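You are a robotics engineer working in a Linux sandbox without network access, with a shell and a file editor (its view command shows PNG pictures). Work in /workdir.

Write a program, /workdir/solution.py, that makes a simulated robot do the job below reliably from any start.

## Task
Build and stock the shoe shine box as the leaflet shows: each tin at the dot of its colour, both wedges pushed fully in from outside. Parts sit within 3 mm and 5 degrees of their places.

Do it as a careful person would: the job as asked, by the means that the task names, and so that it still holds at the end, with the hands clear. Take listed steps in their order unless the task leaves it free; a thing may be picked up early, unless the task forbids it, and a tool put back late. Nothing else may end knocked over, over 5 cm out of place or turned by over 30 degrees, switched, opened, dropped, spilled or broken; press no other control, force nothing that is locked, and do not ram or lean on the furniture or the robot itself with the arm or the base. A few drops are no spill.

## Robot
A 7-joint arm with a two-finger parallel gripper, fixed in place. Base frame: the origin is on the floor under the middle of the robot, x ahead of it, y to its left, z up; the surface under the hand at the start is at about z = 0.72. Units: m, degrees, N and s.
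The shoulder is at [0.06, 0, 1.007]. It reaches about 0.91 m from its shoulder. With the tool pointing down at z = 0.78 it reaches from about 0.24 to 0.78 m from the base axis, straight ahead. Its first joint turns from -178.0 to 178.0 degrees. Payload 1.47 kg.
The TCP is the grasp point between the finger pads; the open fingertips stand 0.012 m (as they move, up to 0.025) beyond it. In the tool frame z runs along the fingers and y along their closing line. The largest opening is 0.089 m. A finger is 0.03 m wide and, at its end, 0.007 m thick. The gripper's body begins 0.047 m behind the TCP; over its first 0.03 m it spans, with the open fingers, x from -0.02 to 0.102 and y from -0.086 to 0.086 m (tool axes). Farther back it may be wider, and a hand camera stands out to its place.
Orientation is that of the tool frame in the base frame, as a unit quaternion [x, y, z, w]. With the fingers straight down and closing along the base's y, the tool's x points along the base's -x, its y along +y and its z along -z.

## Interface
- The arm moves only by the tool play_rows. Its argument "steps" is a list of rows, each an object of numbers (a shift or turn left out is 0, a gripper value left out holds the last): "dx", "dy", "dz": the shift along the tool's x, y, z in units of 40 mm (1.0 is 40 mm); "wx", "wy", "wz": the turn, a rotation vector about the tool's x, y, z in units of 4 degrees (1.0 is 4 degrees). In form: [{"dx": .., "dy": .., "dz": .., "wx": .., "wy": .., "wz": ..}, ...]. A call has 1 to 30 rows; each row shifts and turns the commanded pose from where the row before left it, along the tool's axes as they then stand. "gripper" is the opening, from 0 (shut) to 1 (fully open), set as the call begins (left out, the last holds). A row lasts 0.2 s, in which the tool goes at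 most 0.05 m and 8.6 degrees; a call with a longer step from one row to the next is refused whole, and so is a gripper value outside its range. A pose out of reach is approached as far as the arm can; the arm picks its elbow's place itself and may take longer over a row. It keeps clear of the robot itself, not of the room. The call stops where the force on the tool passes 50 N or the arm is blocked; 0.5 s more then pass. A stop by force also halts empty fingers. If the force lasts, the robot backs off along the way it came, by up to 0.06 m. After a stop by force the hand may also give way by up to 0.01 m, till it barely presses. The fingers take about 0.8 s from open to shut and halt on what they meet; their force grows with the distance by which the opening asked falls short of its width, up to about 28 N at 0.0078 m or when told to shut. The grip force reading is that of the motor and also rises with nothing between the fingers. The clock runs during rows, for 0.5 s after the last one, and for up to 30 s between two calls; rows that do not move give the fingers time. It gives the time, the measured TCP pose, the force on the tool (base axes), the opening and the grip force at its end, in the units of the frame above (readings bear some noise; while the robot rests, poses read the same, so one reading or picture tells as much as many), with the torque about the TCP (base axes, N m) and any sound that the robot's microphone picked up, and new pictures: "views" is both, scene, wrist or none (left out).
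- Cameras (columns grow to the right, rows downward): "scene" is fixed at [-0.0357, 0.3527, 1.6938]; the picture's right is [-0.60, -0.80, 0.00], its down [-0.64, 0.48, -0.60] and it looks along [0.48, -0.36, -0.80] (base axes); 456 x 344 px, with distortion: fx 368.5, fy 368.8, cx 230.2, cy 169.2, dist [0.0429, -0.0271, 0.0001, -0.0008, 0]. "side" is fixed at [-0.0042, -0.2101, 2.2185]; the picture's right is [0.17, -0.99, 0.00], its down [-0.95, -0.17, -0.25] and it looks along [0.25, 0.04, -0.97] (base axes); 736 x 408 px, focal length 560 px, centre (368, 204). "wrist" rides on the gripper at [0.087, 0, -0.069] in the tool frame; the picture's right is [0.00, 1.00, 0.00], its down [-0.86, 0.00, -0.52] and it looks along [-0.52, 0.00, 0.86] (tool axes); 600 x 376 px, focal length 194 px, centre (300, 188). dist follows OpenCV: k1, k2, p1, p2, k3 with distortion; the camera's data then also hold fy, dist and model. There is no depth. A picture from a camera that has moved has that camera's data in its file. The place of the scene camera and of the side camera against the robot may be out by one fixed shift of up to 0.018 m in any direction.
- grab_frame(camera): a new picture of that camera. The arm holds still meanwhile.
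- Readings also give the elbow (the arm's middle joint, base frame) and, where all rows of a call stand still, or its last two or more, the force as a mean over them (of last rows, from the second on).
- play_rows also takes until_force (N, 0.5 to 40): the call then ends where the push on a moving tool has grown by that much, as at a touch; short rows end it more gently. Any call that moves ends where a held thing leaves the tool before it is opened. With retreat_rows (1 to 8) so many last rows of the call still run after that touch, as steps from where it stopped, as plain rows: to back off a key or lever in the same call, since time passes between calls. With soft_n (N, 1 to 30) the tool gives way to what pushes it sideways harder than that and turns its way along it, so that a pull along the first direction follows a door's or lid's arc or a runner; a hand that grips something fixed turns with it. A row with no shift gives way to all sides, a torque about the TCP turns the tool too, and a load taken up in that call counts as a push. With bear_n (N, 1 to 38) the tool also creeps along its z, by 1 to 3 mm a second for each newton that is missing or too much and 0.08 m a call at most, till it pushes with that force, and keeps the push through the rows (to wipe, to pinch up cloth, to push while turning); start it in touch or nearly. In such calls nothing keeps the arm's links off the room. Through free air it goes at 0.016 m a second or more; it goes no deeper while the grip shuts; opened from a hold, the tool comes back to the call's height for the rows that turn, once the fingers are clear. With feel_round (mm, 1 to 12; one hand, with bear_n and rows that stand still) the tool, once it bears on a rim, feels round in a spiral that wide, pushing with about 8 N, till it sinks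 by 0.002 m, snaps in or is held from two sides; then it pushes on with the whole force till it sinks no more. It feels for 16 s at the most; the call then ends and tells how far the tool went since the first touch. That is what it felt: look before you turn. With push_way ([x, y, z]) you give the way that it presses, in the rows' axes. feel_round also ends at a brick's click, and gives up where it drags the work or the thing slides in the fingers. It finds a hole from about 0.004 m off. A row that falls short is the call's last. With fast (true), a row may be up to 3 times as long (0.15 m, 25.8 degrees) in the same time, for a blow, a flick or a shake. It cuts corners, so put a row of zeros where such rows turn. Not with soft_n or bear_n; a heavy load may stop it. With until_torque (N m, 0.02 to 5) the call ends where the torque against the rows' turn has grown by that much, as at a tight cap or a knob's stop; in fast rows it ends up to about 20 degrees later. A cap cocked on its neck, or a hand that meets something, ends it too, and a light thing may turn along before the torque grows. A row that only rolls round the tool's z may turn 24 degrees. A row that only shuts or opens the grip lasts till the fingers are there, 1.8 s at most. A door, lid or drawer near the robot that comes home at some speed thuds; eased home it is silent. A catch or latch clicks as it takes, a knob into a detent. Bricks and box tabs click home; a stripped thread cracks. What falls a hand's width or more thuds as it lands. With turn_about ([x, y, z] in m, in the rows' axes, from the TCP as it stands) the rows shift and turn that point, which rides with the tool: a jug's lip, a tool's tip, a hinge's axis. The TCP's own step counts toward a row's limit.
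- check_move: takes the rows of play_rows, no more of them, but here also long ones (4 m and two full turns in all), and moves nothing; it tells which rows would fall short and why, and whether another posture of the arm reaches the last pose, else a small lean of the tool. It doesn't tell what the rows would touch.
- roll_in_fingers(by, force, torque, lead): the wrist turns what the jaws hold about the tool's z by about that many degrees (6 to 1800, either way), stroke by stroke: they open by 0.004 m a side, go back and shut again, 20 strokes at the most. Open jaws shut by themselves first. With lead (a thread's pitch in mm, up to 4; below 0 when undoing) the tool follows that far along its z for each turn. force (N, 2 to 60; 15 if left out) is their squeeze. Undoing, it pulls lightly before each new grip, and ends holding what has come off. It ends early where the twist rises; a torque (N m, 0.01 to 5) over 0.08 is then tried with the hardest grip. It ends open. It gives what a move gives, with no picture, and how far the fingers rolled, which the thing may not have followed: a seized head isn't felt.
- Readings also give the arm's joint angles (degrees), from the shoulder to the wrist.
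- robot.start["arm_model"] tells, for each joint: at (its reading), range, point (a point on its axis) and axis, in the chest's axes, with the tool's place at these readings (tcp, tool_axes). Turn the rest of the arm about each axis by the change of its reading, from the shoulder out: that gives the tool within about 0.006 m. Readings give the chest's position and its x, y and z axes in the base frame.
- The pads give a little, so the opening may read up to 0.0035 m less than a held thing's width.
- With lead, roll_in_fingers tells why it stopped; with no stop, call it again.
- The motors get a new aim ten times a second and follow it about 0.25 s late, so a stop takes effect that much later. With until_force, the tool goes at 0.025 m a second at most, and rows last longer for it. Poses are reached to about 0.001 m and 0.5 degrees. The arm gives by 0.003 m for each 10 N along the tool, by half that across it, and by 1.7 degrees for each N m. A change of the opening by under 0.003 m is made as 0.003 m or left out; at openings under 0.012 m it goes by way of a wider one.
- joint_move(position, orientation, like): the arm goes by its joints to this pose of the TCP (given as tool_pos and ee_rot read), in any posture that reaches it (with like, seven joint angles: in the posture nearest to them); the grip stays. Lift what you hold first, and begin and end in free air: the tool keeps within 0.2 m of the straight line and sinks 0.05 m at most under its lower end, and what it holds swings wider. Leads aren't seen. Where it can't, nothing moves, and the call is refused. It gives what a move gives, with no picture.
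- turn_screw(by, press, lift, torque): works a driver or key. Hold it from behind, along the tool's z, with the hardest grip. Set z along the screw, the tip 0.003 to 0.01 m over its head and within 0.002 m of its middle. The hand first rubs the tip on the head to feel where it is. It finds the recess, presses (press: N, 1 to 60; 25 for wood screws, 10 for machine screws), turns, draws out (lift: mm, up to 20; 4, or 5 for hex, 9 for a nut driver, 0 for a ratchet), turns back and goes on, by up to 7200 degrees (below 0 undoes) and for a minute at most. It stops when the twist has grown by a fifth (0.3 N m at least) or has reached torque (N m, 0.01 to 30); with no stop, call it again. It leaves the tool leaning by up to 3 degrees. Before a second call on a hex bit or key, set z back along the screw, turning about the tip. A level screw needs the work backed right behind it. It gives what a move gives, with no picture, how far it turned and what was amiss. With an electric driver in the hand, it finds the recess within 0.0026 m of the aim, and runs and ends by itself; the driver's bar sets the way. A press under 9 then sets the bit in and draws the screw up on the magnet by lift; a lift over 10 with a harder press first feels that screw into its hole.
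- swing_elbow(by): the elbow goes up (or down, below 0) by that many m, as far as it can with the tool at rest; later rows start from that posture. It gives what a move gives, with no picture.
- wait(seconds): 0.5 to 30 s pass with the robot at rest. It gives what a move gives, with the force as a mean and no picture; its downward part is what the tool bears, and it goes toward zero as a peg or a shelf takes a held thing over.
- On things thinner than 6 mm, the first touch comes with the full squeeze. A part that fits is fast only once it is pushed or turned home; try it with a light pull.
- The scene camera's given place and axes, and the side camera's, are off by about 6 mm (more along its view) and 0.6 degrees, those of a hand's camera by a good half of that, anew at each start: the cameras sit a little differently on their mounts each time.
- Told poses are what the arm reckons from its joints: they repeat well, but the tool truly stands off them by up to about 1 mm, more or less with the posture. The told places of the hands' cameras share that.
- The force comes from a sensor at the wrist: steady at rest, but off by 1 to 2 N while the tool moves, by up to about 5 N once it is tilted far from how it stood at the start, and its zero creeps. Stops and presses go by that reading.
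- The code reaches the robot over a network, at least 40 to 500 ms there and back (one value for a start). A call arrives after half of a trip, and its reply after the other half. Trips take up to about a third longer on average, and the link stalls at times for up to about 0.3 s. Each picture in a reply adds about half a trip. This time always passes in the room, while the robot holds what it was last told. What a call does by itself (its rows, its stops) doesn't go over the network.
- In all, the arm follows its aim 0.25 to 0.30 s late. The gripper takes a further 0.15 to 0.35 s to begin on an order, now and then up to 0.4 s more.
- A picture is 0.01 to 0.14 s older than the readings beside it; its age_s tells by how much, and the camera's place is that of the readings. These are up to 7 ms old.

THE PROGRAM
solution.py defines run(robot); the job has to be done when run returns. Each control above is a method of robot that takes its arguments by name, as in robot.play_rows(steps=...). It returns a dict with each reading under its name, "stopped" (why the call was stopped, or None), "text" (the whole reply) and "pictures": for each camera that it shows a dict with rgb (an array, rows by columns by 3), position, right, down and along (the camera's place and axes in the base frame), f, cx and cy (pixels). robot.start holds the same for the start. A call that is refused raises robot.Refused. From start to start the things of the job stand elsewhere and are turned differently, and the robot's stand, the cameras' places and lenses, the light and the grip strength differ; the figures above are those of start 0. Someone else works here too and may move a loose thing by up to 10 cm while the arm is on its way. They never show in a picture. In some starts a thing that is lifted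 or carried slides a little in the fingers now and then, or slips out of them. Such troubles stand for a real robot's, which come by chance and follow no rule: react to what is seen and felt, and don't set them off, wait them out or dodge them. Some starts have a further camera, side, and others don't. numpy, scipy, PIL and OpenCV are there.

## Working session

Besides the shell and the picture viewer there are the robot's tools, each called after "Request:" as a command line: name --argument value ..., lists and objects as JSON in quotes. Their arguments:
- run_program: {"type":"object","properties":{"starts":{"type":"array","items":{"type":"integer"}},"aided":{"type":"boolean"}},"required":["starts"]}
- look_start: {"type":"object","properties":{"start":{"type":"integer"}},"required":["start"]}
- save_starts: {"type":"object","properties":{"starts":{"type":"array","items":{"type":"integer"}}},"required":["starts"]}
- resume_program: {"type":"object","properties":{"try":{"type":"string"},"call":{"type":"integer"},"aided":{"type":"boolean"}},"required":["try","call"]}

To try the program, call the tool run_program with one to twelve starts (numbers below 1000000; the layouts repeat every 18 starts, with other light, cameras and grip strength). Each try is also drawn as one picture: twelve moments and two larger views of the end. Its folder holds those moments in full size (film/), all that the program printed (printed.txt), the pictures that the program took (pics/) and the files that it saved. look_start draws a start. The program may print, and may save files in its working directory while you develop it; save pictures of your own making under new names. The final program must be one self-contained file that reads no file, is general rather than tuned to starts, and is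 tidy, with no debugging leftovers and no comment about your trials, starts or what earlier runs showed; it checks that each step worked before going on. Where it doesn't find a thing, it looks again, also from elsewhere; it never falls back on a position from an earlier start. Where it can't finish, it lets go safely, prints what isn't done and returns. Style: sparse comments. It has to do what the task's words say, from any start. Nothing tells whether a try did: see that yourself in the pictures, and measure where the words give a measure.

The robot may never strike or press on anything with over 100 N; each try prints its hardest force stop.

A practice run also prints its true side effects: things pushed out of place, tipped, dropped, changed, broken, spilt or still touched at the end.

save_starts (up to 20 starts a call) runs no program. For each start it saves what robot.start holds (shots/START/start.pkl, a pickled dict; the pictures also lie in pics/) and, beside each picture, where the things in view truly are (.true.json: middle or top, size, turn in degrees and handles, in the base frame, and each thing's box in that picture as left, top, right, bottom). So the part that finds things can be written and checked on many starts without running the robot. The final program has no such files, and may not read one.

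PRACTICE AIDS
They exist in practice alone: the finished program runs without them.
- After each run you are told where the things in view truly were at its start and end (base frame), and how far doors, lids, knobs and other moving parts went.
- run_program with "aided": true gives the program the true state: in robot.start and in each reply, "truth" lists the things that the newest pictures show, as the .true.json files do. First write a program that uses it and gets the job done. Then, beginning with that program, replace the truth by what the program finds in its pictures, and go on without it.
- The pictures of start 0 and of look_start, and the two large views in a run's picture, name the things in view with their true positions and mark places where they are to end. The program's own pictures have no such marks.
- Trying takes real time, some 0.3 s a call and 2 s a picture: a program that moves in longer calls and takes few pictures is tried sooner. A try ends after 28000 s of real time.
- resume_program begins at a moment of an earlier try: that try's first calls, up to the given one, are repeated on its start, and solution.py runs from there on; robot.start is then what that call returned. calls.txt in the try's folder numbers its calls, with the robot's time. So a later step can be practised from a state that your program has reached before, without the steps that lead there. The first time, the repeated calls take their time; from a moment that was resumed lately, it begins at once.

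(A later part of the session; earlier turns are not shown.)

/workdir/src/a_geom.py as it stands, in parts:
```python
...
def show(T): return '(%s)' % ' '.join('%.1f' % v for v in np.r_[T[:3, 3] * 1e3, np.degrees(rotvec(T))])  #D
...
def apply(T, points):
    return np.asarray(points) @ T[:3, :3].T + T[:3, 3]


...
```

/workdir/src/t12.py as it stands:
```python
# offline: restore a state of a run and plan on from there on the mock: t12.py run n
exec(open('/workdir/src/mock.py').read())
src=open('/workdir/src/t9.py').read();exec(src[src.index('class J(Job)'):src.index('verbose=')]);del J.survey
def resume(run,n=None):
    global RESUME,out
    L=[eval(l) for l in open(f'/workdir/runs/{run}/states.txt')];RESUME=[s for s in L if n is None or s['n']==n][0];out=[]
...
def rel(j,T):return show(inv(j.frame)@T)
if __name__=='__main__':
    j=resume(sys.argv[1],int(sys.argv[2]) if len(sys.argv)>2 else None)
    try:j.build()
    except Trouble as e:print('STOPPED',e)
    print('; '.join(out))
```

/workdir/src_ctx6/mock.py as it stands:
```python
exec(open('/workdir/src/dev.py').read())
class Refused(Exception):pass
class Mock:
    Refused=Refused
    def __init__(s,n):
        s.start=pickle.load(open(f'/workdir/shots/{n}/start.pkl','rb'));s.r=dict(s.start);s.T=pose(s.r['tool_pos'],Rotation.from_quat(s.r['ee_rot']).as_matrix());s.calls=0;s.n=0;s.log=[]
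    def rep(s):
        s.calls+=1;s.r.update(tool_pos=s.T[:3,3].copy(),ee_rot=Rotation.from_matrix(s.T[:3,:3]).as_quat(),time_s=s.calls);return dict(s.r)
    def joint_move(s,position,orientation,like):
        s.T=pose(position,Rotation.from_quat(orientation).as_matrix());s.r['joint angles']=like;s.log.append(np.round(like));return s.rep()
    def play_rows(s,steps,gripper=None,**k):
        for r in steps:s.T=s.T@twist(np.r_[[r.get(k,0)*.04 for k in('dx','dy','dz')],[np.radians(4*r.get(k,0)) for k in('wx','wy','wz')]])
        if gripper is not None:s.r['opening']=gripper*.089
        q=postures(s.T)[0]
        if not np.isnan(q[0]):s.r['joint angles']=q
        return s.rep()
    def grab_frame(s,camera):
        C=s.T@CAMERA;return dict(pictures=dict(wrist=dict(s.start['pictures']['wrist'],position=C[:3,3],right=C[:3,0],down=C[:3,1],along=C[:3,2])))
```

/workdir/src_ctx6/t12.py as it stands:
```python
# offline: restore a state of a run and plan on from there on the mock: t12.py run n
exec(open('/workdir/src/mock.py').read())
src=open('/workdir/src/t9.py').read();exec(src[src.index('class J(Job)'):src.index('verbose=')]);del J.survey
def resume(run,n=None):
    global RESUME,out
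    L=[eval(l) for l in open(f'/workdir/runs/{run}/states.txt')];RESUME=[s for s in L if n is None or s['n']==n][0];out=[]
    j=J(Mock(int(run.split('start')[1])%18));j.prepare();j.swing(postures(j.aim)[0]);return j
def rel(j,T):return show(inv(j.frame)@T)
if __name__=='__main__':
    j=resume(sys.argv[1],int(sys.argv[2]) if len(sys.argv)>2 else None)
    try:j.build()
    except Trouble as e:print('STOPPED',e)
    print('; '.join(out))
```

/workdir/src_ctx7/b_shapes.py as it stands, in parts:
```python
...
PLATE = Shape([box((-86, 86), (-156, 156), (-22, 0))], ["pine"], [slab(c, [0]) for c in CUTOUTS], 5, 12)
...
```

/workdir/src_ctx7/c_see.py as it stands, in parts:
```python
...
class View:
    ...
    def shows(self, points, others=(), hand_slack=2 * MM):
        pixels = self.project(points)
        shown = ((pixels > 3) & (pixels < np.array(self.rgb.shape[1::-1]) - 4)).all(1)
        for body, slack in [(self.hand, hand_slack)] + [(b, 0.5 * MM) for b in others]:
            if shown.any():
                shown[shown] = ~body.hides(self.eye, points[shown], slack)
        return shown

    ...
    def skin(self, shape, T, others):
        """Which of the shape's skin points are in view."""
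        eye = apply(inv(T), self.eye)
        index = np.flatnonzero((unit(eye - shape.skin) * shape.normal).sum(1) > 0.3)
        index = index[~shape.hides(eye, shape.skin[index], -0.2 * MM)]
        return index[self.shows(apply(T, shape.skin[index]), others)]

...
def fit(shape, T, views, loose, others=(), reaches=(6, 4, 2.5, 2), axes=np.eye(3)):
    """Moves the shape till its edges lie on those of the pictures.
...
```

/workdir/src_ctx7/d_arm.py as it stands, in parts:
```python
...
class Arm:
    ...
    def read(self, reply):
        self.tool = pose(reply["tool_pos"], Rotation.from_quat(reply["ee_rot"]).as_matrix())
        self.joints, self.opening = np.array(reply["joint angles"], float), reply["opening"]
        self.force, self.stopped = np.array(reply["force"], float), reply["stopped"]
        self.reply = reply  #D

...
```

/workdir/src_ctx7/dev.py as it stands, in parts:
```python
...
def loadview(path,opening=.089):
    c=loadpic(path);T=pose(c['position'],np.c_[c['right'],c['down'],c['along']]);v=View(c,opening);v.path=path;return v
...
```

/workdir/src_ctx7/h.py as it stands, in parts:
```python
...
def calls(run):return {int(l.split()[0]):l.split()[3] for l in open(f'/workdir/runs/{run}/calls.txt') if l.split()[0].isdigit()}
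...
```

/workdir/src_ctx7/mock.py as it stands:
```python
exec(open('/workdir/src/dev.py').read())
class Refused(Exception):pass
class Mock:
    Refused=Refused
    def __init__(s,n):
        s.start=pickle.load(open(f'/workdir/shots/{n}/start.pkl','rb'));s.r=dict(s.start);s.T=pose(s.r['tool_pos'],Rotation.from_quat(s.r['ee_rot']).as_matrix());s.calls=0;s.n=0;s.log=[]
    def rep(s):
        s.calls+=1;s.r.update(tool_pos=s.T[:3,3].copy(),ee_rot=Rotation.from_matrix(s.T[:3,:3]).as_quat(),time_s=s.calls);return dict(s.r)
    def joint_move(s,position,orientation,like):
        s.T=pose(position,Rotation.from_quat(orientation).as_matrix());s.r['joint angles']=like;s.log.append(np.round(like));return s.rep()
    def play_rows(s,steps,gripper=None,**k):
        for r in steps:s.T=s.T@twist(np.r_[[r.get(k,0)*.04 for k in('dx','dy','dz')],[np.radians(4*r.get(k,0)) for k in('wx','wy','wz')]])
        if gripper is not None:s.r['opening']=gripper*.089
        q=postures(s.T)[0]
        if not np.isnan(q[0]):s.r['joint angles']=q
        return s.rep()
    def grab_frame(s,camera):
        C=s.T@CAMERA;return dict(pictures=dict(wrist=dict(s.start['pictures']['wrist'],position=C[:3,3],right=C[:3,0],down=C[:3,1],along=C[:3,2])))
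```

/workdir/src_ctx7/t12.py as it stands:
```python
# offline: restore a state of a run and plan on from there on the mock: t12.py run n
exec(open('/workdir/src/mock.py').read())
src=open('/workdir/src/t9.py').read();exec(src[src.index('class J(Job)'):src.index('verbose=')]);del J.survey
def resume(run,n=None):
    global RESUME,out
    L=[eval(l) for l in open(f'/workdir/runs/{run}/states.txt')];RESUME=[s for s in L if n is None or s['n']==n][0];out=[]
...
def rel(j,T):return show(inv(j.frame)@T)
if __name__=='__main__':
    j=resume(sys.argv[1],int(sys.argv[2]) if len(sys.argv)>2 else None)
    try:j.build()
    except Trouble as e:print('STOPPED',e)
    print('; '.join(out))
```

View /workdir/runs/018_start100/film.png

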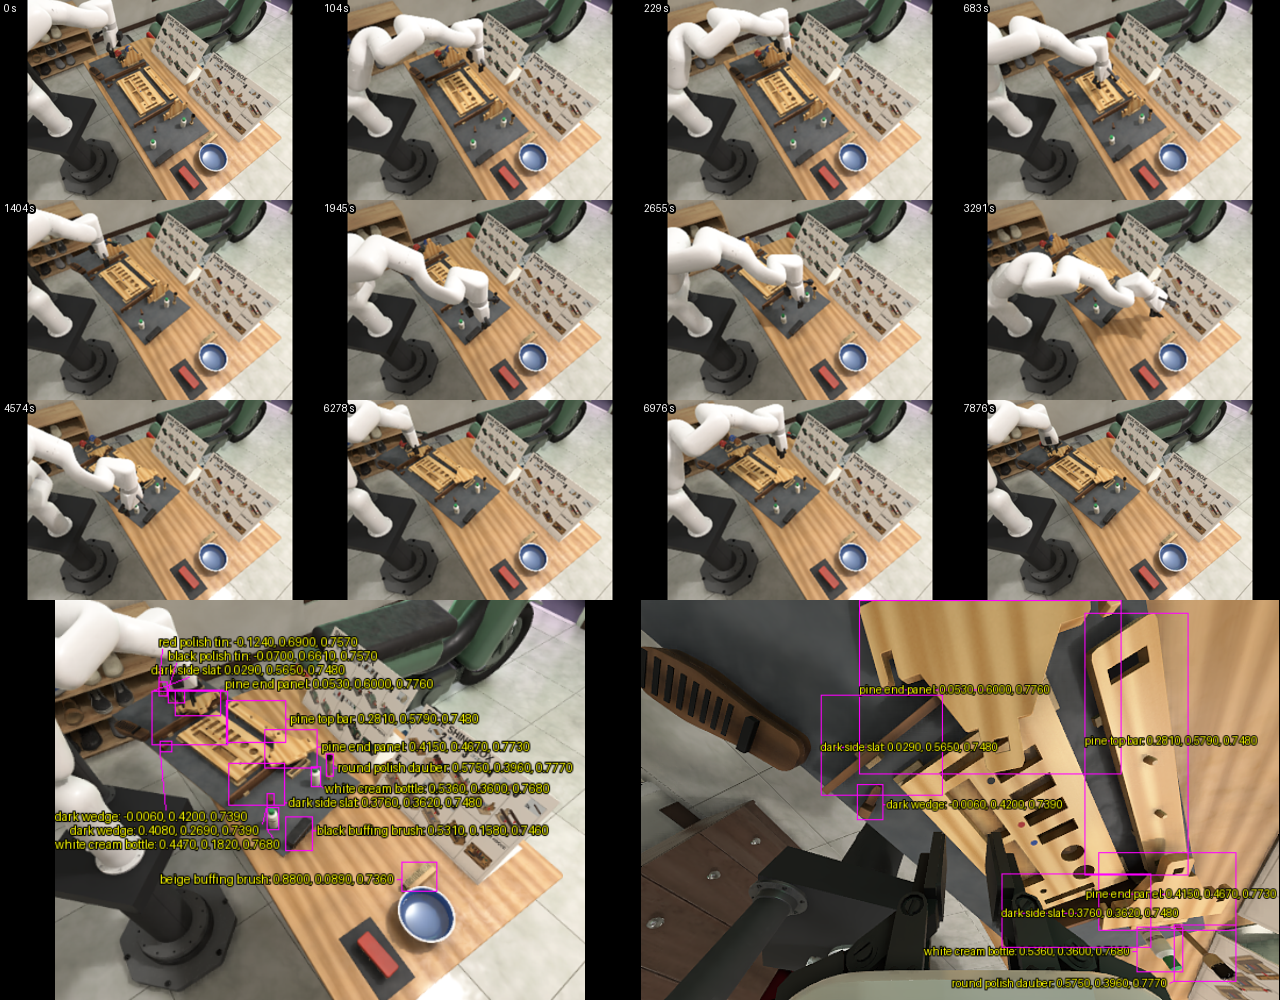

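```bash
cd /workdir && head -40 runs/018_start100/log.txt | cut -c1-200; ls runs/018_start100 runs/018_start100/film | head -40; cat runs/018_start100/printed.txt | head -5; sed -n 1,90p runs/018_start100/calls.txt | cut -c1-170
```

```text
plate [0.86, 0.49, 0.34, 0.28, 0.22, 0.19, 0.34, 0.25]
calibrated True -1.3523678107534298 (432.0 321.2 751.3 -0.4 0.2 45.0) (1.6 -1.0 -2.2 -0.2 -0.1 -0.1)
dots [[0.   0.11 0.01 0.  ]
 [0.   0.06 0.01 0.  ]
 [0.   0.03 0.01 0.  ]
 [0.   0.01 0.01 0.  ]]
found [0.39 0.67 0.56 0.47 0.42 0.57 0.63 0.4  0.31 0.52 0.78 0.74 0.65 0.53 0.7  0.69 0.54 0.78 0.45] ('brown', 'black', 'red', 'blue')
  lead top bar 0.5 (141.8 3.8 -13.9 0.0 0.0 90.1)
  lead top bar 0.82 (141.8 3.9 -14.1 0.5 0.3 90.0)
sought top bar 0.74 (141.9 3.6 -14.1 0.1 -0.1 90.0)
  lead end panel 0.38 (94.9 260.2 -21.8 0.2 0.5 180.0)
  lead end panel 0.72 (85.0 263.5 -21.6 0.2 0.3 -0.0)
  lead end panel 0.18 (84.8 76.8 4.9 69.8 -65.7 -64.7)
  lead end panel 0.18 (92.9 1.9 -22.1 -0.2 0.4 -90.1)
sought end panel 0.38 False
  recheck dauber 0.22 (1.5 -0.3 -0.0 -0.1 -1.1 0.0)
recheck loses dauber 0.21951108832460184
  lead end panel 0.34 (95.8 -258.1 -19.8 -0.1 -0.0 1.0)
  lead end panel 0.7 (85.4 -256.2 -21.8 0.6 -0.2 179.9)
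  lead end panel 0.69 (85.2 263.8 -21.5 0.6 -0.3 180.0)
  lead end panel 0.18 (30.3 -150.3 5.0 -1.9 -124.0 -126.9)
sought end panel 0.38 False
  recheck bowl 0.2 (-1.6 -2.6 0.5 0.3 0.1 0.1)
recheck loses bowl 0.19916070867105656
  recheck black brush 0.09 (1.2 0.3 0.0 -0.0 -0.1 0.5)
recheck loses black brush 0.0872405664552774
  lead red brush 0.4 (-71.3 -579.3 -16.1 -5.4 -13.0 -82.3)
  lead red brush 0.48 (-81.5 -583.9 -27.1 9.3 7.1 95.2)
  lead red brush 0.18 (-51.2 -541.1 -28.6 -0.4 5.4 3.3)
  lead red brush 0.14 (52.7 421.3 -19.9 4.9 -1.3 175.5)
sought red brush 0.43 (-72.7 -574.3 -12.1 0.0 -0.0 95.8)
  recheck slat 0.03 (-0.0 -3.6 -0.3 0.2 0.0 -0.6)
recheck loses slat 0.026243655084783876
  recheck footrest 0.05 (0.0 2.2 0.2 0.1 -0.1 0.7)
recheck loses footrest 0.047741725984163416
  lead wedge 0.45 (-187.2 345.3 -7.3 -24.0 135.3 -114.1)
  lead wedge 0.46 (89.4 -491.0 -30.3 -3.8 2.6 91.6)
  lead wedge 0.36 (-206.4 286.0 -14.1 -92.8 -24.9 29.9)
  lead wedge 0.35 (83.2 371.2 1.6 7.8 -89.9 1.8)
sought wedge 0.41 (106.5 -475.4 -21.5 -8.2 10.7 13.7)
runs/018_start100:
calls.txt
film
film.png
log.txt
pics
printed.txt
solution.py
states.txt

runs/018_start100/film:
00_0s.png
01_104s.png
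02_229s.png
03_683s.png
04_1404s.png
05_1945s.png
06_2655s.png
07_3291s.png
08_4574s.png
09_6278s.png
10_6976s.png
11_7876s.png
Trying again: the fingers missed the brown tin.
Trying again: the brown tin was not found.
Trying again: the brown tin was not found.
Trying again: the brown tin was not found.
Trying again: the brown tin was not found.
1 3.3 s joint_move
2 3.5 s grab_frame
3 8.8 s joint_move
4 9.1 s grab_frame
5 11.7 s joint_move
6 12.0 s grab_frame
7 14.8 s joint_move
8 15.0 s grab_frame
9 17.6 s joint_move
10 17.9 s grab_frame
11 20.4 s play_rows
12 23.8 s joint_move
13 26.4 s play_rows
14 29.7 s play_rows
15 32.7 s play_rows
16 34.7 s play_rows
17 36.5 s joint_move
18 36.7 s grab_frame
19 38.8 s joint_move
20 39.0 s grab_frame
21 40.9 s joint_move
22 41.1 s grab_frame
23 43.1 s joint_move
24 43.3 s grab_frame
25 45.1 s joint_move
26 45.4 s grab_frame
27 47.5 s joint_move
28 47.8 s grab_frame
29 50.2 s joint_move
30 50.5 s grab_frame
31 52.7 s joint_move
32 53.0 s grab_frame
33 54.4 s joint_move
34 54.6 s grab_frame
35 56.4 s joint_move
36 56.7 s grab_frame
37 59.8 s joint_move
38 62.2 s joint_move
39 62.7 s grab_frame
40 66.7 s joint_move
41 67.2 s grab_frame
42 70.5 s joint_move
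43 71.0 s grab_frame
44 103.6 s joint_move
45 106.3 s joint_move
46 106.7 s grab_frame
47 109.6 s joint_move
48 110.1 s grab_frame
49 112.9 s joint_move
50 113.3 s grab_frame
51 144.7 s joint_move
52 147.9 s joint_move
53 148.3 s grab_frame
54 150.6 s joint_move
55 151.0 s grab_frame
56 154.0 s joint_move
57 154.5 s grab_frame
58 157.5 s joint_move
59 158.0 s grab_frame
60 160.7 s joint_move
61 161.1 s grab_frame
62 164.1 s joint_move
63 164.6 s grab_frame
64 167.3 s joint_move
65 167.8 s grab_frame
66 171.0 s joint_move
67 171.4 s grab_frame
68 173.2 s joint_move
69 173.8 s grab_frame
70 175.4 s joint_move
71 175.9 s grab_frame
72 185.3 s joint_move
73 187.8 s joint_move
74 189.2 s joint_move
75 189.6 s grab_frame
76 192.4 s joint_move
77 192.9 s grab_frame
78 195.9 s joint_move
79 196.4 s grab_frame
80 229.2 s joint_move
81 232.2 s joint_move
82 232.6 s grab_frame
83 235.4 s joint_move
84 235.9 s grab_frame
85 238.7 s joint_move
86 239.1 s grab_frame
87 271.6 s joint_move
88 274.5 s joint_move
89 274.9 s grab_frame
90 277.7 s joint_move
```

```bash
cd /workdir && ls runs/018_start100/pics | wc -l; ls runs/018_start100/pics | head -8; cat src/h.py; grep -h "calibrated" runs/*_start{10,28,46,64,82,100}/log.txt; grep -H "calibrated" runs/01[4-8]*/log.txt | cut -c1-150
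```

```text
1860
000_scene.json
000_scene.png
000_side.json
000_side.png
000_wrist.json
000_wrist.png
002_wrist.json
002_wrist.png
# helpers for offline replays
s_=open('/workdir/src/t12.py').read();exec(s_[:s_.index("if __name__")])
def calls(run):return {int(l.split()[0]):l.split()[3] for l in open(f'/workdir/runs/{run}/calls.txt') if l.split()[0].isdigit()}
def views(run,a,b,opening=.089):
    g=[n for n,c in calls(run).items() if c=='grab_frame'];P=sorted(glob.glob(f'/workdir/runs/{run}/pics/*wrist.png'),key=lambda p:int(os.path.basename(p).split('_')[0]));P=P[len(P)-len(g):]
    return [loadview(p,opening) for n,p in zip(g,P) if a<=n<=b]
def part(j,name,k=0):return [p for p in j.parts if p.name==name and not p.seated][k]
def drops(prefix):
    "(run, state after the slip, name, last place in frame)"
    for d in sorted(glob.glob(f'/workdir/runs/{prefix}*')):
        L=open(d+'/log.txt').read().splitlines();at=None
        for i,l in enumerate(L):
            if l.startswith('LETGO'):at=np.array(l[l.index('[')+1:-1].split(),float)*MM
            if l.startswith('TROUBLE') and 'slipped' in l and at is not None:
                yield os.path.basename(d),int([x for x in L[i:] if x.startswith('state')][0].split()[1]),l[12:l.index(' slipped')],at;at=None
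def top(j,extra=(),size=.6):
    im=np.full((int(620*size),int(1300*size),3),255,'u1')
    for b,c in [(j.supports[0],(220,220,220))]+[(b,(0,150,200)) for b in j.standing()]+[(b,(0,160,0)) for b in j.cradles]+[(b,(0,0,255)) for b in extra]:
        for pc in b.shape.pieces:
            q=apply(inv(j.frame)@b.T,pc)*1e3;cv2.polylines(im,[cv2.convexHull(np.int32(np.c_[560-q[:,1],280-q[:,0]]*size))],True,c)
    q=apply(inv(j.frame),SHOULDER)*1e3;cv2.circle(im,(int((560-q[1])*size),int((280-q[0])*size)),int(240*size),(255,0,0));return im
calibrated True -1.8859400755613098 (427.9 329.5 750.8 0.1 -0.1 44.9) (3.3 -1.4 -3.0 -0.0 0.2 0.1)
calibrated True -1.3523678107534298 (432.0 321.2 751.3 -0.4 0.2 45.0) (1.6 -1.0 -2.2 -0.2 -0.1 -0.1)
runs/014_start37/log.txt:calibrated True -1.449726479857416 (392.9 293.5 751.1 -0.1 0.0 44.9) (-0.2 -0.3 -0.1 -0.5 -0.1 -0.1)
runs/014_start40/log.txt:calibrated True -2.9858481934472714 (391.8 363.7 750.5 -0.1 0.0 45.2) (-5.3 0.2 -3.6 0.1 0.3 0.2)
runs/014_start41/log.txt:calibrated True 1.43887309281443 (435.1 -170.1 751.1 0.0 -0.0 0.1) (-2.1 -0.2 1.0 0.4 -0.0 0.0)
runs/014_start42/log.txt:calibrated True 0.6739843871156337 (464.1 292.4 750.7 0.1 -0.1 44.8) (-2.2 -2.2 -1.3 -0.0 0.0 0.0)
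runs/014_start43/log.txt:calibrated True -1.7177503986712805 (427.5 399.1 751.1 -0.0 0.0 44.6) (-1.1 0.1 -1.7 -0.2 0.1 0.0)
runs/014_start50/log.txt:calibrated True 0.14132173200431808 (434.9 30.0 750.9 -0.0 -0.0 0.2) (2.3 0.9 2.3 -0.1 -0.1 -0.2)
runs/014_start52/log.txt:calibrated True -7.766808244248247 (384.6 79.5 751.7 -0.2 0.2 -0.1) (3.5 0.3 -9.2 0.3 0.2 0.0)
runs/016_start57/log.txt:calibrated True -0.011512944371405709 (427.6 257.9 750.3 0.1 -0.3 45.0) (0.9 -2.8 -3.7 0.3 -0.1 -0.1)
runs/016_start58/log.txt:calibrated True -5.552865083516045 (391.4 364.2 750.7 -0.1 0.0 45.1) (-1.3 1.4 -5.8 -0.1 0.0 0.1)
runs/016_start60/log.txt:calibrated True -1.8563232139444663 (462.8 292.9 751.2 -0.2 0.0 44.6) (-1.4 1.5 -2.1 0.2 0.1 0.0)
runs/016_start62/log.txt:calibrated True 6.920141978138283 (427.5 258.9 751.4 -0.0 0.1 44.8) (6.1 -0.8 7.8 0.5 -0.1 -0.1)
runs/016_start63/log.txt:calibrated True -0.8430779503457719 (434.5 29.6 750.6 0.0 0.0 0.2) (2.5 2.0 3.8 -0.3 -0.2 -0.1)
runs/016_start66/log.txt:calibrated True 1.455697807488332 (462.4 362.7 751.9 -0.1 0.1 45.2) (0.3 -2.2 -1.6 0.0 -0.1 -0.0)
runs/016_start69/log.txt:calibrated True 3.7544983164936596 (463.3 293.7 751.7 -0.0 -0.2 44.9) (-0.5 -0.4 7.1 -0.1 0.1 -0.0)
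runs/016_start70/log.txt:calibrated True 4.133770261314451 (384.8 79.7 751.0 -0.0 -0.1 -0.1) (0.8 -0.4 5.7 0.2 -0.2 -0.2)
runs/017_start72/log.txt:calibrated True 0.16394951017317805 (435.3 -70.4 751.1 0.0 0.1 0.1) (2.1 0.4 1.4 -0.1 -0.5 -0.2)
runs/017_start73/log.txt:calibrated True -2.187752886754657 (392.3 292.8 750.9 -0.1 0.1 44.7) (-1.2 -0.9 -5.1 -0.1 -0.2 -0.2)
runs/017_start74/log.txt:calibrated True 0.9510511882407924 (321.5 364.7 750.7 0.1 -0.1 45.0) (1.0 -0.8 -0.3 0.1 -0.2 -0.1)
runs/017_start77/log.txt:calibrated True 1.051097701287973 (434.8 -169.7 751.3 0.1 0.0 -0.1) (1.1 0.3 1.9 0.0 -0.1 -0.1)
runs/017_start79/log.txt:calibrated True 0.00044010654176585007 (427.3 400.2 750.9 0.0 0.0 45.1) (-2.3 0.1 0.3 -0.3 -0.1 -0.0)
runs/017_start82/log.txt:calibrated True -1.8859400755613098 (427.9 329.5 750.8 0.1 -0.1 44.9) (3.3 -1.4 -3.0 -0.0 0.2 0.1)
runs/017_start83/log.txt:calibrated True -0.744982566640795 (434.9 -119.4 750.8 0.0 0.1 -0.1) (2.3 0.0 -1.6 0.1 -0.3 -0.2)
runs/017_start85/log.txt:calibrated True -2.8300423282848763 (434.7 -20.0 751.1 -0.1 -0.1 -0.4) (1.2 -2.0 -4.4 -0.1 0.3 0.2)
runs/017_start86/log.txt:calibrated True 1.353360281949434 (435.3 29.1 751.7 -0.2 -0.1 0.4) (1.5 0.5 2.4 0.0 0.0 0.0)
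runs/017_start89/log.txt:calibrated True 2.188610667731794 (357.1 399.6 751.1 -0.0 -0.1 44.4) (-1.5 -3.3 1.5 -0.6 0.2 0.1)
runs/018_start100/log.txt:calibrated True -1.3523678107534298 (432.0 321.2 751.3 -0.4 0.2 45.0) (1.6 -1.0 -2.2 -0.2 -0.1 -0.1)
runs/018_start101/log.txt:calibrated True -1.851799720369418 (433.9 -119.4 750.8 -0.0 0.1 0.6) (0.2 2.6 3.5 -0.3 0.1 0.0)
runs/018_start102/log.txt:calibrated True 3.3126745612221953 (463.1 364.8 750.9 -0.0 -0.0 45.1) (-1.1 -3.0 -0.2 0.3 0.0 -0.0)
runs/018_start104/log.txt:calibrated True 0.6849409748675983 (434.7 29.9 750.6 0.0 -0.1 -0.5) (4.0 0.7 4.4 -0.3 -0.2 -0.1)
runs/018_start93/log.txt:calibrated True 2.3221047121079197 (427.2 258.5 750.8 0.0 0.0 45.1) (-3.8 -2.9 2.6 -0.6 0.2 0.1)
runs/018_start94/log.txt:calibrated True -0.534631264521801 (392.5 364.9 750.6 0.1 -0.1 45.0) (1.7 -2.0 -2.1 -0.1 0.2 0.1)
runs/018_start95/log.txt:calibrated True 1.0995074078911093 (435.9 -169.2 750.8 0.1 -0.2 -0.3) (0.2 -0.3 4.8 -0.4 0.0 -0.0)
runs/018_start96/log.txt:calibrated True 0.5414177352185412 (462.7 294.1 751.2 0.0 0.1 44.9) (-2.7 0.6 0.6 0.3 -0.2 -0.1)
runs/018_start98/log.txt:calibrated True 2.2416201040028616 (427.6 257.7 750.5 -0.0 0.1 45.1) (-1.4 -0.3 2.1 0.2 -0.1 -0.1)
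runs/018_start99/log.txt:calibrated True -1.178361496141589 (434.1 30.8 750.7 0.0 0.1 0.2) (1.0 -0.2 -3.0 0.0 -0.2 -0.2)grep: runs/*_start10/log.txt: No such file or directory
grep: runs/*_start28/log.txt: No such file or directory
grep: runs/*_start46/log.txt: No such file or directory
grep: runs/*_start64/log.txt: No such file or directory
```

```bash
cd /workdir && for s in 94 98 101 102; do echo == $s; ls runs/018_start$s; wc -l runs/018_start$s/log.txt; grep -E "^found|TROUBLE" runs/018_start$s/log.txt | cut -c1-170; tail -4 runs/018_start$s/log.txt | cut -c1-170; done; ls runs/014_start39 runs/015* 2>&1; free -g; df -h /workdir | tail -1
```

```text
== 94
log.txt
pics
printed.txt
solution.py
6 runs/018_start94/log.txt
dots [[0.73 0.02 0.02 0.01]
 [0.   0.91 0.02 0.  ]
 [0.   0.   0.96 0.  ]
 [0.   0.   0.   0.95]]
== 98
log.txt
pics
printed.txt
solution.py
6 runs/018_start98/log.txt
dots [[0.1  0.37 0.04 0.  ]
 [0.   0.56 0.01 0.  ]
 [0.   0.   0.92 0.  ]
 [0.   0.   0.   0.91]]
== 101
log.txt
pics
printed.txt
solution.py
6 runs/018_start101/log.txt
dots [[0.33 0.09 0.02 0.  ]
 [0.   0.52 0.01 0.  ]
 [0.   0.   0.6  0.  ]
 [0.   0.   0.   0.87]]
== 102
log.txt
pics
printed.txt
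solution.py
6 runs/018_start102/log.txt
dots [[0.31 0.12 0.02 0.  ]
 [0.   0.68 0.01 0.  ]
 [0.   0.   0.97 0.  ]
 [0.   0.   0.   0.96]]
ls: cannot access 'runs/015*': No such file or directory
runs/014_start39:
film
film.png
log.txt
pics
printed.txt
solution.py
               total        used        free      shared  buff/cache   available
Mem:               3           0           3           0           0           3
Swap:              0           0           0
/dev/vda        252G  3.8G   78G   5% /
```

```bash
cd /workdir && cat src/t12.py | head -40; grep -E "anchor" runs/018_start93/log.txt | head -30 | cut -c1-80
```

```text
# offline: restore a state of a run and plan on from there on the mock: t12.py run n
exec(open('/workdir/src/mock.py').read())
src=open('/workdir/src/t9.py').read();exec(src[src.index('class J(Job)'):src.index('verbose=')]);del J.survey
def resume(run,n=None):
    global RESUME,out
    L=[eval(l) for l in open(f'/workdir/runs/{run}/states.txt')];RESUME=[s for s in L if n is None or s['n']==n][0];out=[]
    j=J(Mock(int(run.split('start')[1])%18));j.prepare();q=postures(j.aim)[0];np.isnan(q[0]) or j.swing(q);return j
def rel(j,T):return show(inv(j.frame)@T)
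if __name__=='__main__':
    j=resume(sys.argv[1],int(sys.argv[2]) if len(sys.argv)>2 else None)
    try:j.build()
    except Trouble as e:print('STOPPED',e)
    print('; '.join(out))
  anchor 0.96 (0.2 -0.1 0.0 -0.0 0.0 -0.0)
  anchor 0.91 (-0.0 -0.1 -0.1 0.0 0.0 0.0)
  anchor 0.96 (0.2 -0.1 0.1 -0.0 0.0 -0.0)
  anchor 0.9 (-0.1 0.1 0.1 0.0 0.0 0.0)
  anchor 0.94 (0.0 -0.1 -0.0 -0.0 0.0 0.0)
  anchor 0.87 (-0.2 -0.1 0.1 -0.0 0.0 -0.0)
  anchor 0.95 (0.0 0.4 -0.1 0.0 0.0 0.1)
  anchor 0.89 (-0.1 -0.1 0.0 0.0 0.0 0.0)
  anchor 0.94 (0.2 -0.4 -0.0 0.0 -0.0 -0.1)
  anchor 0.9 (-0.4 -0.1 -0.1 0.0 -0.0 0.0)
  anchor 0.97 (0.3 0.3 -0.0 0.0 -0.0 -0.0)
  anchor 0.94 (-0.3 -0.1 0.2 0.0 -0.0 -0.0)
  anchor 0.92 (0.4 0.0 0.1 0.0 0.0 0.0)
  anchor 0.9 (0.1 0.1 -0.0 0.0 0.0 -0.0)
  anchor 0.86 (-0.2 -0.2 0.0 0.0 -0.0 -0.0)
  anchor 0.93 (-0.3 0.1 -0.0 0.0 0.0 0.0)
  anchor 0.97 (0.2 0.4 0.1 0.0 -0.0 0.0)
  anchor 0.96 (-0.1 -0.2 -0.1 0.0 0.0 -0.0)
  anchor 0.87 (0.3 -0.1 0.1 -0.0 -0.0 0.1)
  anchor 0.9 (0.2 0.2 -0.1 -0.0 0.0 -0.0)
  anchor 0.84 (-0.4 -0.4 0.0 0.0 -0.0 -0.0)
  anchor 0.92 (-0.1 -0.0 -0.0 0.0 0.0 0.0)
  anchor 0.89 (0.0 -0.2 0.0 0.0 -0.0 0.0)
  anchor 0.87 (0.1 0.1 -0.0 0.0 0.0 0.0)
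  anchor 0.61 (0.2 0.3 0.0 0.0 0.0 -0.1)
  anchor 0.62 (-0.2 0.1 -0.0 0.0 -0.0 -0.0)
  anchor 0.0 (0.0 0.0 0.0 0.0 0.0 0.0)
  anchor 0.0 (0.0 0.0 0.0 0.0 0.0 0.0)
  anchor 0.45 (-0.1 0.4 -0.1 -0.0 -0.0 -0.0)
  anchor 0.52 (0.2 -0.2 -0.0 -0.1 -0.0 -0.0)
```

```bash
cd /workdir && (dmesg 2>/dev/null | grep -i -E "oom|killed" | tail -5); export OMP_NUM_THREADS=1 OPENBLAS_NUM_THREADS=1; cat > src/t14.py <<'E'
exec(open('/workdir/src/h.py').read())
import json
run=sys.argv[1]
j=resume(run,[eval(l) for l in open(f'/workdir/runs/{run}/states.txt')][0]['n'])
tm={int(l.split()[0]):float(l.split()[1]) for l in open(f'/workdir/runs/{run}/calls.txt') if l.split()[0].isdigit()}
g=[n for n,c in calls(run).items() if c=='grab_frame']
P=sorted(glob.glob(f'/workdir/runs/{run}/pics/*wrist.png'),key=lambda p:int(os.path.basename(p).split('_')[0]));print(len(P),len(g))
T=j.plate.T
for n,p in list(zip([0]+g,P))[:int(sys.argv[2])]:
    v=loadview(p,.089)
    if v.shows(apply(T,PLATE.skin[PLATE.normal[:,2]>.9])).mean()<.7:continue
    T2,q=fit(PLATE,T,[v],(10,10,.1,.1,.1,2),reaches=(12,8,5,3,2))
    if q>.6:T=T2
    print(n,tm.get(n),round(q,2),show(T2))
E
python src/t14.py 018_start100 90
```

```text
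928 927
0 None 0.69 (437.1 334.7 751.3 -0.4 0.2 45.1)
2 3.5 0.8 (427.2 319.3 751.3 -0.3 0.2 45.1)
4 9.1 0.44 (432.2 321.2 751.3 -0.3 0.2 45.0)
6 12.0 0.92 (420.5 323.5 751.3 -0.1 0.2 45.1)
8 15.0 0.43 (423.7 329.5 751.3 -0.2 0.2 44.9)
10 17.9 0.85 (436.8 330.4 751.3 -0.2 0.2 45.1)
18 36.7 0.88 (426.0 319.5 751.3 -0.1 0.3 45.1)
22 41.1 0.94 (426.0 320.2 751.3 -0.0 0.4 45.0)
24 43.3 0.93 (425.7 319.6 751.3 -0.1 0.4 45.1)
26 45.4 0.88 (425.0 320.0 751.4 0.0 0.5 45.0)
28 47.8 0.97 (426.1 320.3 751.4 0.0 0.5 45.0)
32 53.0 0.87 (423.4 321.0 751.4 0.2 0.6 44.9)
34 54.6 0.79 (418.8 323.5 751.5 0.3 0.7 45.0)
39 62.7 0.9 (418.5 327.2 751.5 0.4 0.6 45.0)
41 67.2 0.56 (411.8 332.7 751.5 0.4 0.7 44.6)
43 71.0 0.47 (421.6 338.1 751.5 0.4 0.6 44.6)
46 106.7 0.91 (419.0 326.9 751.5 0.5 0.6 45.0)
48 110.1 0.4 (418.0 327.5 751.5 0.4 0.6 44.6)
50 113.3 0.47 (422.4 337.7 751.5 0.4 0.6 44.4)
53 148.3 0.43 (416.6 328.9 751.5 0.4 0.6 44.7)
57 154.5 0.4 (418.0 328.5 751.5 0.5 0.6 44.9)
59 158.0 0.47 (417.7 327.5 751.5 0.4 0.6 44.7)
61 161.1 0.89 (424.8 319.7 751.5 0.4 0.6 44.8)
63 164.6 0.94 (426.3 319.8 751.5 0.2 0.6 45.0)
67 171.4 0.88 (423.9 320.9 751.5 0.2 0.6 44.9)
75 189.6 0.91 (418.9 326.7 751.5 0.3 0.6 45.1)
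77 192.9 0.45 (417.3 328.2 751.6 0.3 0.6 44.7)
79 196.4 0.48 (422.8 337.6 751.5 0.2 0.6 44.5)
84 235.9 0.44 (417.3 328.5 751.6 0.2 0.6 44.8)
86 239.1 0.51 (422.2 336.2 751.6 0.2 0.6 44.5)
91 278.2 0.45 (413.2 333.4 751.5 0.3 0.6 44.8)
93 281.5 0.47 (422.2 335.3 751.5 0.3 0.6 44.3)
95 315.0 0.44 (416.6 328.5 751.5 0.3 0.6 44.7)
99 321.9 0.4 (417.7 328.4 751.5 0.3 0.6 45.0)
101 325.4 0.47 (417.7 327.3 751.6 0.3 0.6 44.8)
103 328.5 0.88 (424.9 319.8 751.6 0.3 0.6 44.9)
105 331.4 0.94 (426.2 320.0 751.5 0.1 0.5 45.0)
109 337.0 0.88 (424.0 320.8 751.6 0.2 0.6 44.9)
119 356.7 0.84 (426.3 320.5 751.6 0.0 0.6 44.9)
121 360.0 0.63 (435.0 323.3 751.6 -0.0 0.6 44.7)
126 399.6 0.94 (426.4 320.3 751.6 -0.1 0.6 45.0)
128 403.0 0.87 (435.4 324.9 751.6 -0.3 0.5 45.0)
131 438.6 0.44 (432.1 313.9 751.6 -0.2 0.5 45.7)
133 441.9 0.89 (426.1 320.3 751.7 -0.2 0.5 45.1)
135 445.2 0.84 (435.4 325.3 751.7 -0.4 0.3 44.9)
138 480.4 0.55 (426.0 318.0 751.7 -0.4 0.4 45.4)
140 483.7 0.86 (424.6 320.7 751.7 -0.1 0.6 45.0)
145 522.7 0.46 (426.6 316.6 751.7 -0.1 0.6 45.2)
147 526.1 0.81 (424.6 320.8 751.8 0.0 0.7 45.1)
152 565.6 0.87 (425.7 320.8 751.8 -0.0 0.7 44.9)
156 571.5 0.9 (425.9 320.3 751.7 0.0 0.7 45.0)
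158 574.9 0.94 (425.9 320.1 751.8 -0.1 0.7 44.9)
160 577.4 0.93 (425.2 320.0 751.8 0.0 0.7 44.9)
162 580.1 0.96 (426.3 320.0 751.8 -0.1 0.7 45.0)
166 586.9 0.89 (423.8 321.2 751.8 0.0 0.8 44.9)
172 598.9 0.4 (424.5 322.9 751.8 0.0 0.8 45.7)
174 603.0 0.44 (422.9 326.6 751.8 -0.0 0.8 45.6)
181 646.2 0.46 (424.4 325.3 751.8 0.0 0.7 45.5)
183 649.5 0.49 (433.0 328.6 751.8 -0.0 0.7 45.3)
185 683.9 0.35 (424.2 325.3 751.8 0.0 0.8 45.8)
187 687.3 0.4 (424.7 325.1 751.8 -0.0 0.7 45.6)
```

```bash
cd /workdir && sed -n 1,175p src/c_see.py; grep -n "CAMERA" src/*.py | head -5; cat runs/018_start100/pics/002_wrist.json; cat src/mock.py | head -40
```

```text
# ---------------------------------------------------------------- seeing

CAMERA = pose((0.0865, 0, -0.0701), np.array([(0, 1, 0), (-0.8558, 0, -0.5173), (-0.5173, 0, 0.8558)]).T)


class View:
    """A picture from the hand's camera. The mount's error is shared by all views."""
    mount = np.eye(4)
    pine = np.array([0.68, 0.41, 0.16], np.float32)

    def __init__(self, picture, opening):
        self.told = pose(picture["position"], unit(np.array([picture[k] for k in ("right", "down", "along")])).T)
        self.f, self.middle = picture["f"], np.array([picture["cx"], picture["cy"]]) - 0.5
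        self.rgb = np.asarray(picture["rgb"])
        self.linear = (self.rgb.astype(np.float32) / 255) ** 2.2
        self.hand = Body("hand", hand_shape(opening), self.told @ inv(CAMERA))

    @property
    def T(self):
        return self.told @ View.mount

    @property
    def eye(self):
        return self.T[:3, 3]

    def project(self, points, T=None):
        local = apply(inv(self.T if T is None else T), points)
        return self.middle + self.f * local[..., :2] / np.maximum(local[..., 2:], 1e-3)

    def sample(self, image, pixels):
        pixels = np.asarray(pixels, np.float32)
        return cv2.remap(image, pixels[..., 0], pixels[..., 1], cv2.INTER_LINEAR, borderMode=cv2.BORDER_REPLICATE)

    def shows(self, points, others=(), hand_slack=2 * MM):
        pixels = self.project(points)
        shown = ((pixels > 3) & (pixels < np.array(self.rgb.shape[1::-1]) - 4)).all(1)
        for body, slack in [(self.hand, hand_slack)] + [(b, 0.5 * MM) for b in others]:
            if shown.any():
                shown[shown] = ~body.hides(self.eye, points[shown], slack)
        return shown

    def colours(self, points):
        return self.sample(self.linear, self.project(points)[None])[0] if len(points) else np.zeros((0, 3))

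    def skin(self, shape, T, others):
        """Which of the shape's skin points are in view."""
        eye = apply(inv(T), self.eye)
        index = np.flatnonzero((unit(eye - shape.skin) * shape.normal).sum(1) > 0.3)
        index = index[~shape.hides(eye, shape.skin[index], -0.2 * MM)]
        return index[self.shows(apply(T, shape.skin[index]), others)]

    def outline(self, shape, T, others=()):
        """Which of the shape's edge points are in view, with their pixels and the outward normals there."""
        eye = apply(inv(T), self.eye)
        rays = unit(eye - shape.edge)
        a, b = (rays * shape.side_a).sum(1), (rays * shape.side_b).sum(1)
        index = np.flatnonzero(shape.rim(eye) | (shape.sharp & (a > 0.15) & (b > 0.15)))
        index = index[~shape.hides(eye, shape.edge[index], -0.2 * MM)]
        index = index[self.shows(apply(T, shape.edge[index]), others)]
        pixels, ahead, outside = (self.project(apply(T, shape.edge[index] + MM * d))
                                  for d in (0, shape.tangent[index], (shape.side_a + shape.side_b)[index]))
        normals = unit(ahead - pixels)[:, ::-1] * (1, -1)
        return index, pixels, normals * np.sign(((outside - pixels) * normals).sum(1, keepdims=True))

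    def find_edges(self, pixels, normals, colours, two_sided, reach):
        """For each pixel, the likeliest edge along its normal that has the colour inside, and its weight."""
        steps = np.arange(-reach - 3, reach + 3.1, 0.5)
        line = pixels[:, None] + steps[:, None] * normals[:, None]
        along = (normals[:, ::-1] * (1, -1))[:, None]
        profile = sum(self.sample(self.linear, line + k * along) for k in (-1, 0, 1)) / 3
        alike = np.ones(profile.shape[:2])
        for colour in set(colours) - {""}:
            alike[colours == colour] = np.minimum(1, 0.15 + 3 * likeness(profile[colours == colour], colour))
        alike = np.maximum(alike[:, :-9], alike[:, 9:] * two_sided[:, None])[:, 1:-1]
        inner, outer, steps = profile[:, 3:-6], profile[:, 6:-3], steps[3:-6] + 0.75
        slope = np.linalg.norm(outer - inner, axis=2)
        contrast = np.linalg.norm((outer - inner) / (outer + inner + 0.012), axis=2)[:, 1:-1]
        peak = (slope[:, 1:-1] >= slope[:, :-2]) & (slope[:, 1:-1] > slope[:, 2:])
        weight = peak * alike * np.clip((contrast - 0.04) / 0.15, 0, 1)
        k, row = (weight * np.minimum(contrast, 0.3) ** 0.5 * np.exp(-(steps[1:-1] / reach) ** 2)).argmax(1), np.arange(len(pixels))
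        before, top, after = slope[row, k], slope[row, k + 1], slope[row, k + 2]
        offset = steps[k + 1] + 0.25 * np.clip((after - before) / (2 * top - before - after + 1e-9), -1, 1)
        return pixels + offset[:, None] * normals, weight[row, k]

    def match(self, shape, T, others, reach):
        index, pixels, normals = self.outline(shape, T, others)
        if not len(index):
            return index, pixels, normals, np.zeros(0)
        flat = (shape.side_a[index] == shape.side_b[index]).all(1)
        pixels, weight = self.find_edges(pixels, normals, shape.edge_colour[index], flat, reach)
        return index, pixels, normals, weight


def fit(shape, T, views, loose, others=(), reaches=(6, 4, 2.5, 2), axes=np.eye(3)):
    """Moves the shape till its edges lie on those of the pictures.

    loose says how far it may be off: mm along, and degrees about, the given axes; six more values free the mount.
    The outline may swell or shrink a little, as blur makes it.
    Returns the pose and the share of its edges that were found, balanced over their directions.
    """
    frame = pose(apply(T, shape.centre), axes)
    local, mount = inv(frame) @ T, View.mount
    scale = np.array(loose) * np.resize([MM] * 3 + [np.radians(1)] * 3, len(loose))
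    x, prior = np.zeros(len(loose) + 1), np.eye(len(loose) + 1)

    def placed(x):
        if len(loose) > 6:
            View.mount = mount @ twist((x[:-1] * scale)[6:])
        return frame @ twist(x[:-1] * scale) @ local

    def errors(x):
        T = placed(x)
        return 0.4 * x[-1] * rim + np.concatenate([((view.project(apply(T, shape.edge[index])) - pixels) * normals).sum(1)
                                                   for view, (index, pixels, normals, _) in zip(views, found)])

    for reach in reaches:
        found = [view.match(shape, placed(x), others, reach) for view in views]
        if sum(len(m[0]) for m in found) < 14:
            return T, 0.0
        rim = np.concatenate([shape.rim(apply(inv(placed(x)), view.eye))[m[0]] for view, m in zip(views, found)])
        weight, error = np.concatenate([m[3] for m in found]), errors(x)
        slopes = np.stack([(errors(x + 1e-3 * e) - error) / 1e-3 for e in prior], axis=1)
        step = 0 * x
        for width in np.geomspace(reach, reach / 5, 6):
            w = weight / (1 + ((error + slopes @ step) / width) ** 2) ** 2 / max(1, width)
            step = -np.linalg.solve(slopes.T @ (w[:, None] * slopes) + prior, slopes.T @ (w * error) + x)
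        x = x + step
    good, T = weight * np.exp(-(errors(x) / 0.9) ** 2), placed(x)
    across = np.vstack([unit(np.cross(shape.tangent[m[0]], shape.edge[m[0]] - apply(inv(T), view.eye))) ** 2
                        for view, m in zip(views, found)])
    return T, float(np.prod((good @ across + 3 * good.mean()) / (across.sum(0) + 3)) ** (1 / 3))


# Hues and the span of brightness, as logarithms against the plate's pine.
TONES = {"pine": (0.05, -0.08, -1.7, 0.8), "beige": (-0.1, 0.25, -1.0, 0.9), "walnut": (0.18, 0.12, -3.6, -1.2),
         "black": (-0.33, 0.65, -5.0, -2.0), "white": (-0.42, 0.65, -1.0, 1.5), "brown": (0.45, -0.1, -2.8, -0.8),
         "red": (1.8, 0.45, -2.8, -0.3), "blue": (-0.95, 1.9, -2.6, 0.0), "green": (-1.9, -0.25, -2.6, -0.3)}


def likeness(linear, colour):
    r, g, b = np.moveaxis(np.log(linear / View.pine + 0.01), -1, 0)
    red, blue, darkest, lightest = TONES[colour]
    level = (r + g + b) / 3
    off = (((r - g - red) / (0.17 + 0.3 * abs(red))) ** 2 + ((b - g - blue) / (0.27 + 0.15 * abs(blue))) ** 2
           + ((level - np.clip(level, darkest, lightest)) / 0.4) ** 2)
    return np.exp(-off / 2)


def colour_fit(shape, T, views, others):
    """How well the pictures show the shape's colours where its skin would be."""
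    found = {c: [] for c in set(shape.colour) - {""}}
    for view in views:
        index = view.skin(shape, T, others)
        for colour in found:
            found[colour] += list(likeness(view.colours(apply(T, shape.skin[index[shape.colour[index] == colour]])), colour))
    means = [np.mean(f) for f in found.values() if f] or [0]
    return float(np.prod(means) ** (1 / len(means)))


def bristle_fit(shape, T, views, others):
    """How well the pictures show a brush's bristles, which have no colour given, to be rougher along it than its back."""
    rough, bristly = [], []
    for view in views if "" in shape.colour else ():
        index = view.skin(shape, T, others)
        a, b = (np.log(view.colours(apply(T, shape.skin[index] + d * X)).sum(1) + 0.01) for d in (0.0015, -0.0015))
        rough, bristly = np.r_[rough, np.abs(a - b)], np.r_[bristly, shape.colour[index] == ""]
    if not 0 < sum(bristly) < len(bristly):
        return 1
    ratio = np.median(rough[bristly > 0]) / (np.median(rough[bristly == 0]) + 1e-3)
    return 1 - np.mean(bristly) * np.clip(2 - ratio / 1.5, 0, 1)


def best_views(shape, T, views, others):
src/c_see.py:5:CAMERA = pose((0.0865, 0, -0.0701), np.array([(0, 1, 0), (-0.8558, 0, -0.5173), (-0.5173, 0, 0.8558)]).T)
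src/c_see.py:18:        self.hand = Body("hand", hand_shape(opening), self.told @ inv(CAMERA))
src/e_move.py:98:        sight = CAMERA[:3, 3] + distance * unit(np.array([-0.25, 0, 1]))
src/mock.py:18:        C=s.T@CAMERA;return dict(pictures=dict(wrist=dict(s.start['pictures']['wrist'],position=C[:3,3],right=C[:3,0],down=C[:3,1],along=C[:3,2])))
src/t11.py:12:        v=loadview(p,op);v.told=told;v.hand.T=told@inv(CAMERA)
{"position": [0.2907, 0.4261, 1.1774], "right": [0.8802, -0.4747, 0.0002], "down": [-0.4566, -0.8464, 0.2741], "along": [-0.13, -0.2413, -0.9617], "f": 194.1, "cx": 300.0, "cy": 188.0, "age_s": 0.045}exec(open('/workdir/src/dev.py').read())
class Refused(Exception):pass
class Mock:
    Refused=Refused
    def __init__(s,n):
        s.start=pickle.load(open(f'/workdir/shots/{n}/start.pkl','rb'));s.r=dict(s.start);s.T=pose(s.r['tool_pos'],Rotation.from_quat(s.r['ee_rot']).as_matrix());s.calls=0;s.n=0;s.log=[]
    def rep(s):
        s.calls+=1;s.r.update(tool_pos=s.T[:3,3].copy(),ee_rot=Rotation.from_matrix(s.T[:3,:3]).as_quat(),time_s=s.calls);return dict(s.r)
    def joint_move(s,position,orientation,like):
        s.T=pose(position,Rotation.from_quat(orientation).as_matrix());s.r['joint angles']=like;s.log.append(np.round(like));return s.rep()
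    def play_rows(s,steps,gripper=None,**k):
        for r in steps:s.T=s.T@twist(np.r_[[r.get(k,0)*.04 for k in('dx','dy','dz')],[np.radians(4*r.get(k,0)) for k in('wx','wy','wz')]])
        if gripper is not None:s.r['opening']=gripper*.089
        q=postures(s.T)[0]
        if not np.isnan(q[0]):s.r['joint angles']=q
        return s.rep()
    def grab_frame(s,camera):
        C=s.T@CAMERA;return dict(pictures=dict(wrist=dict(s.start['pictures']['wrist'],position=C[:3,3],right=C[:3,0],down=C[:3,1],along=C[:3,2])))
```

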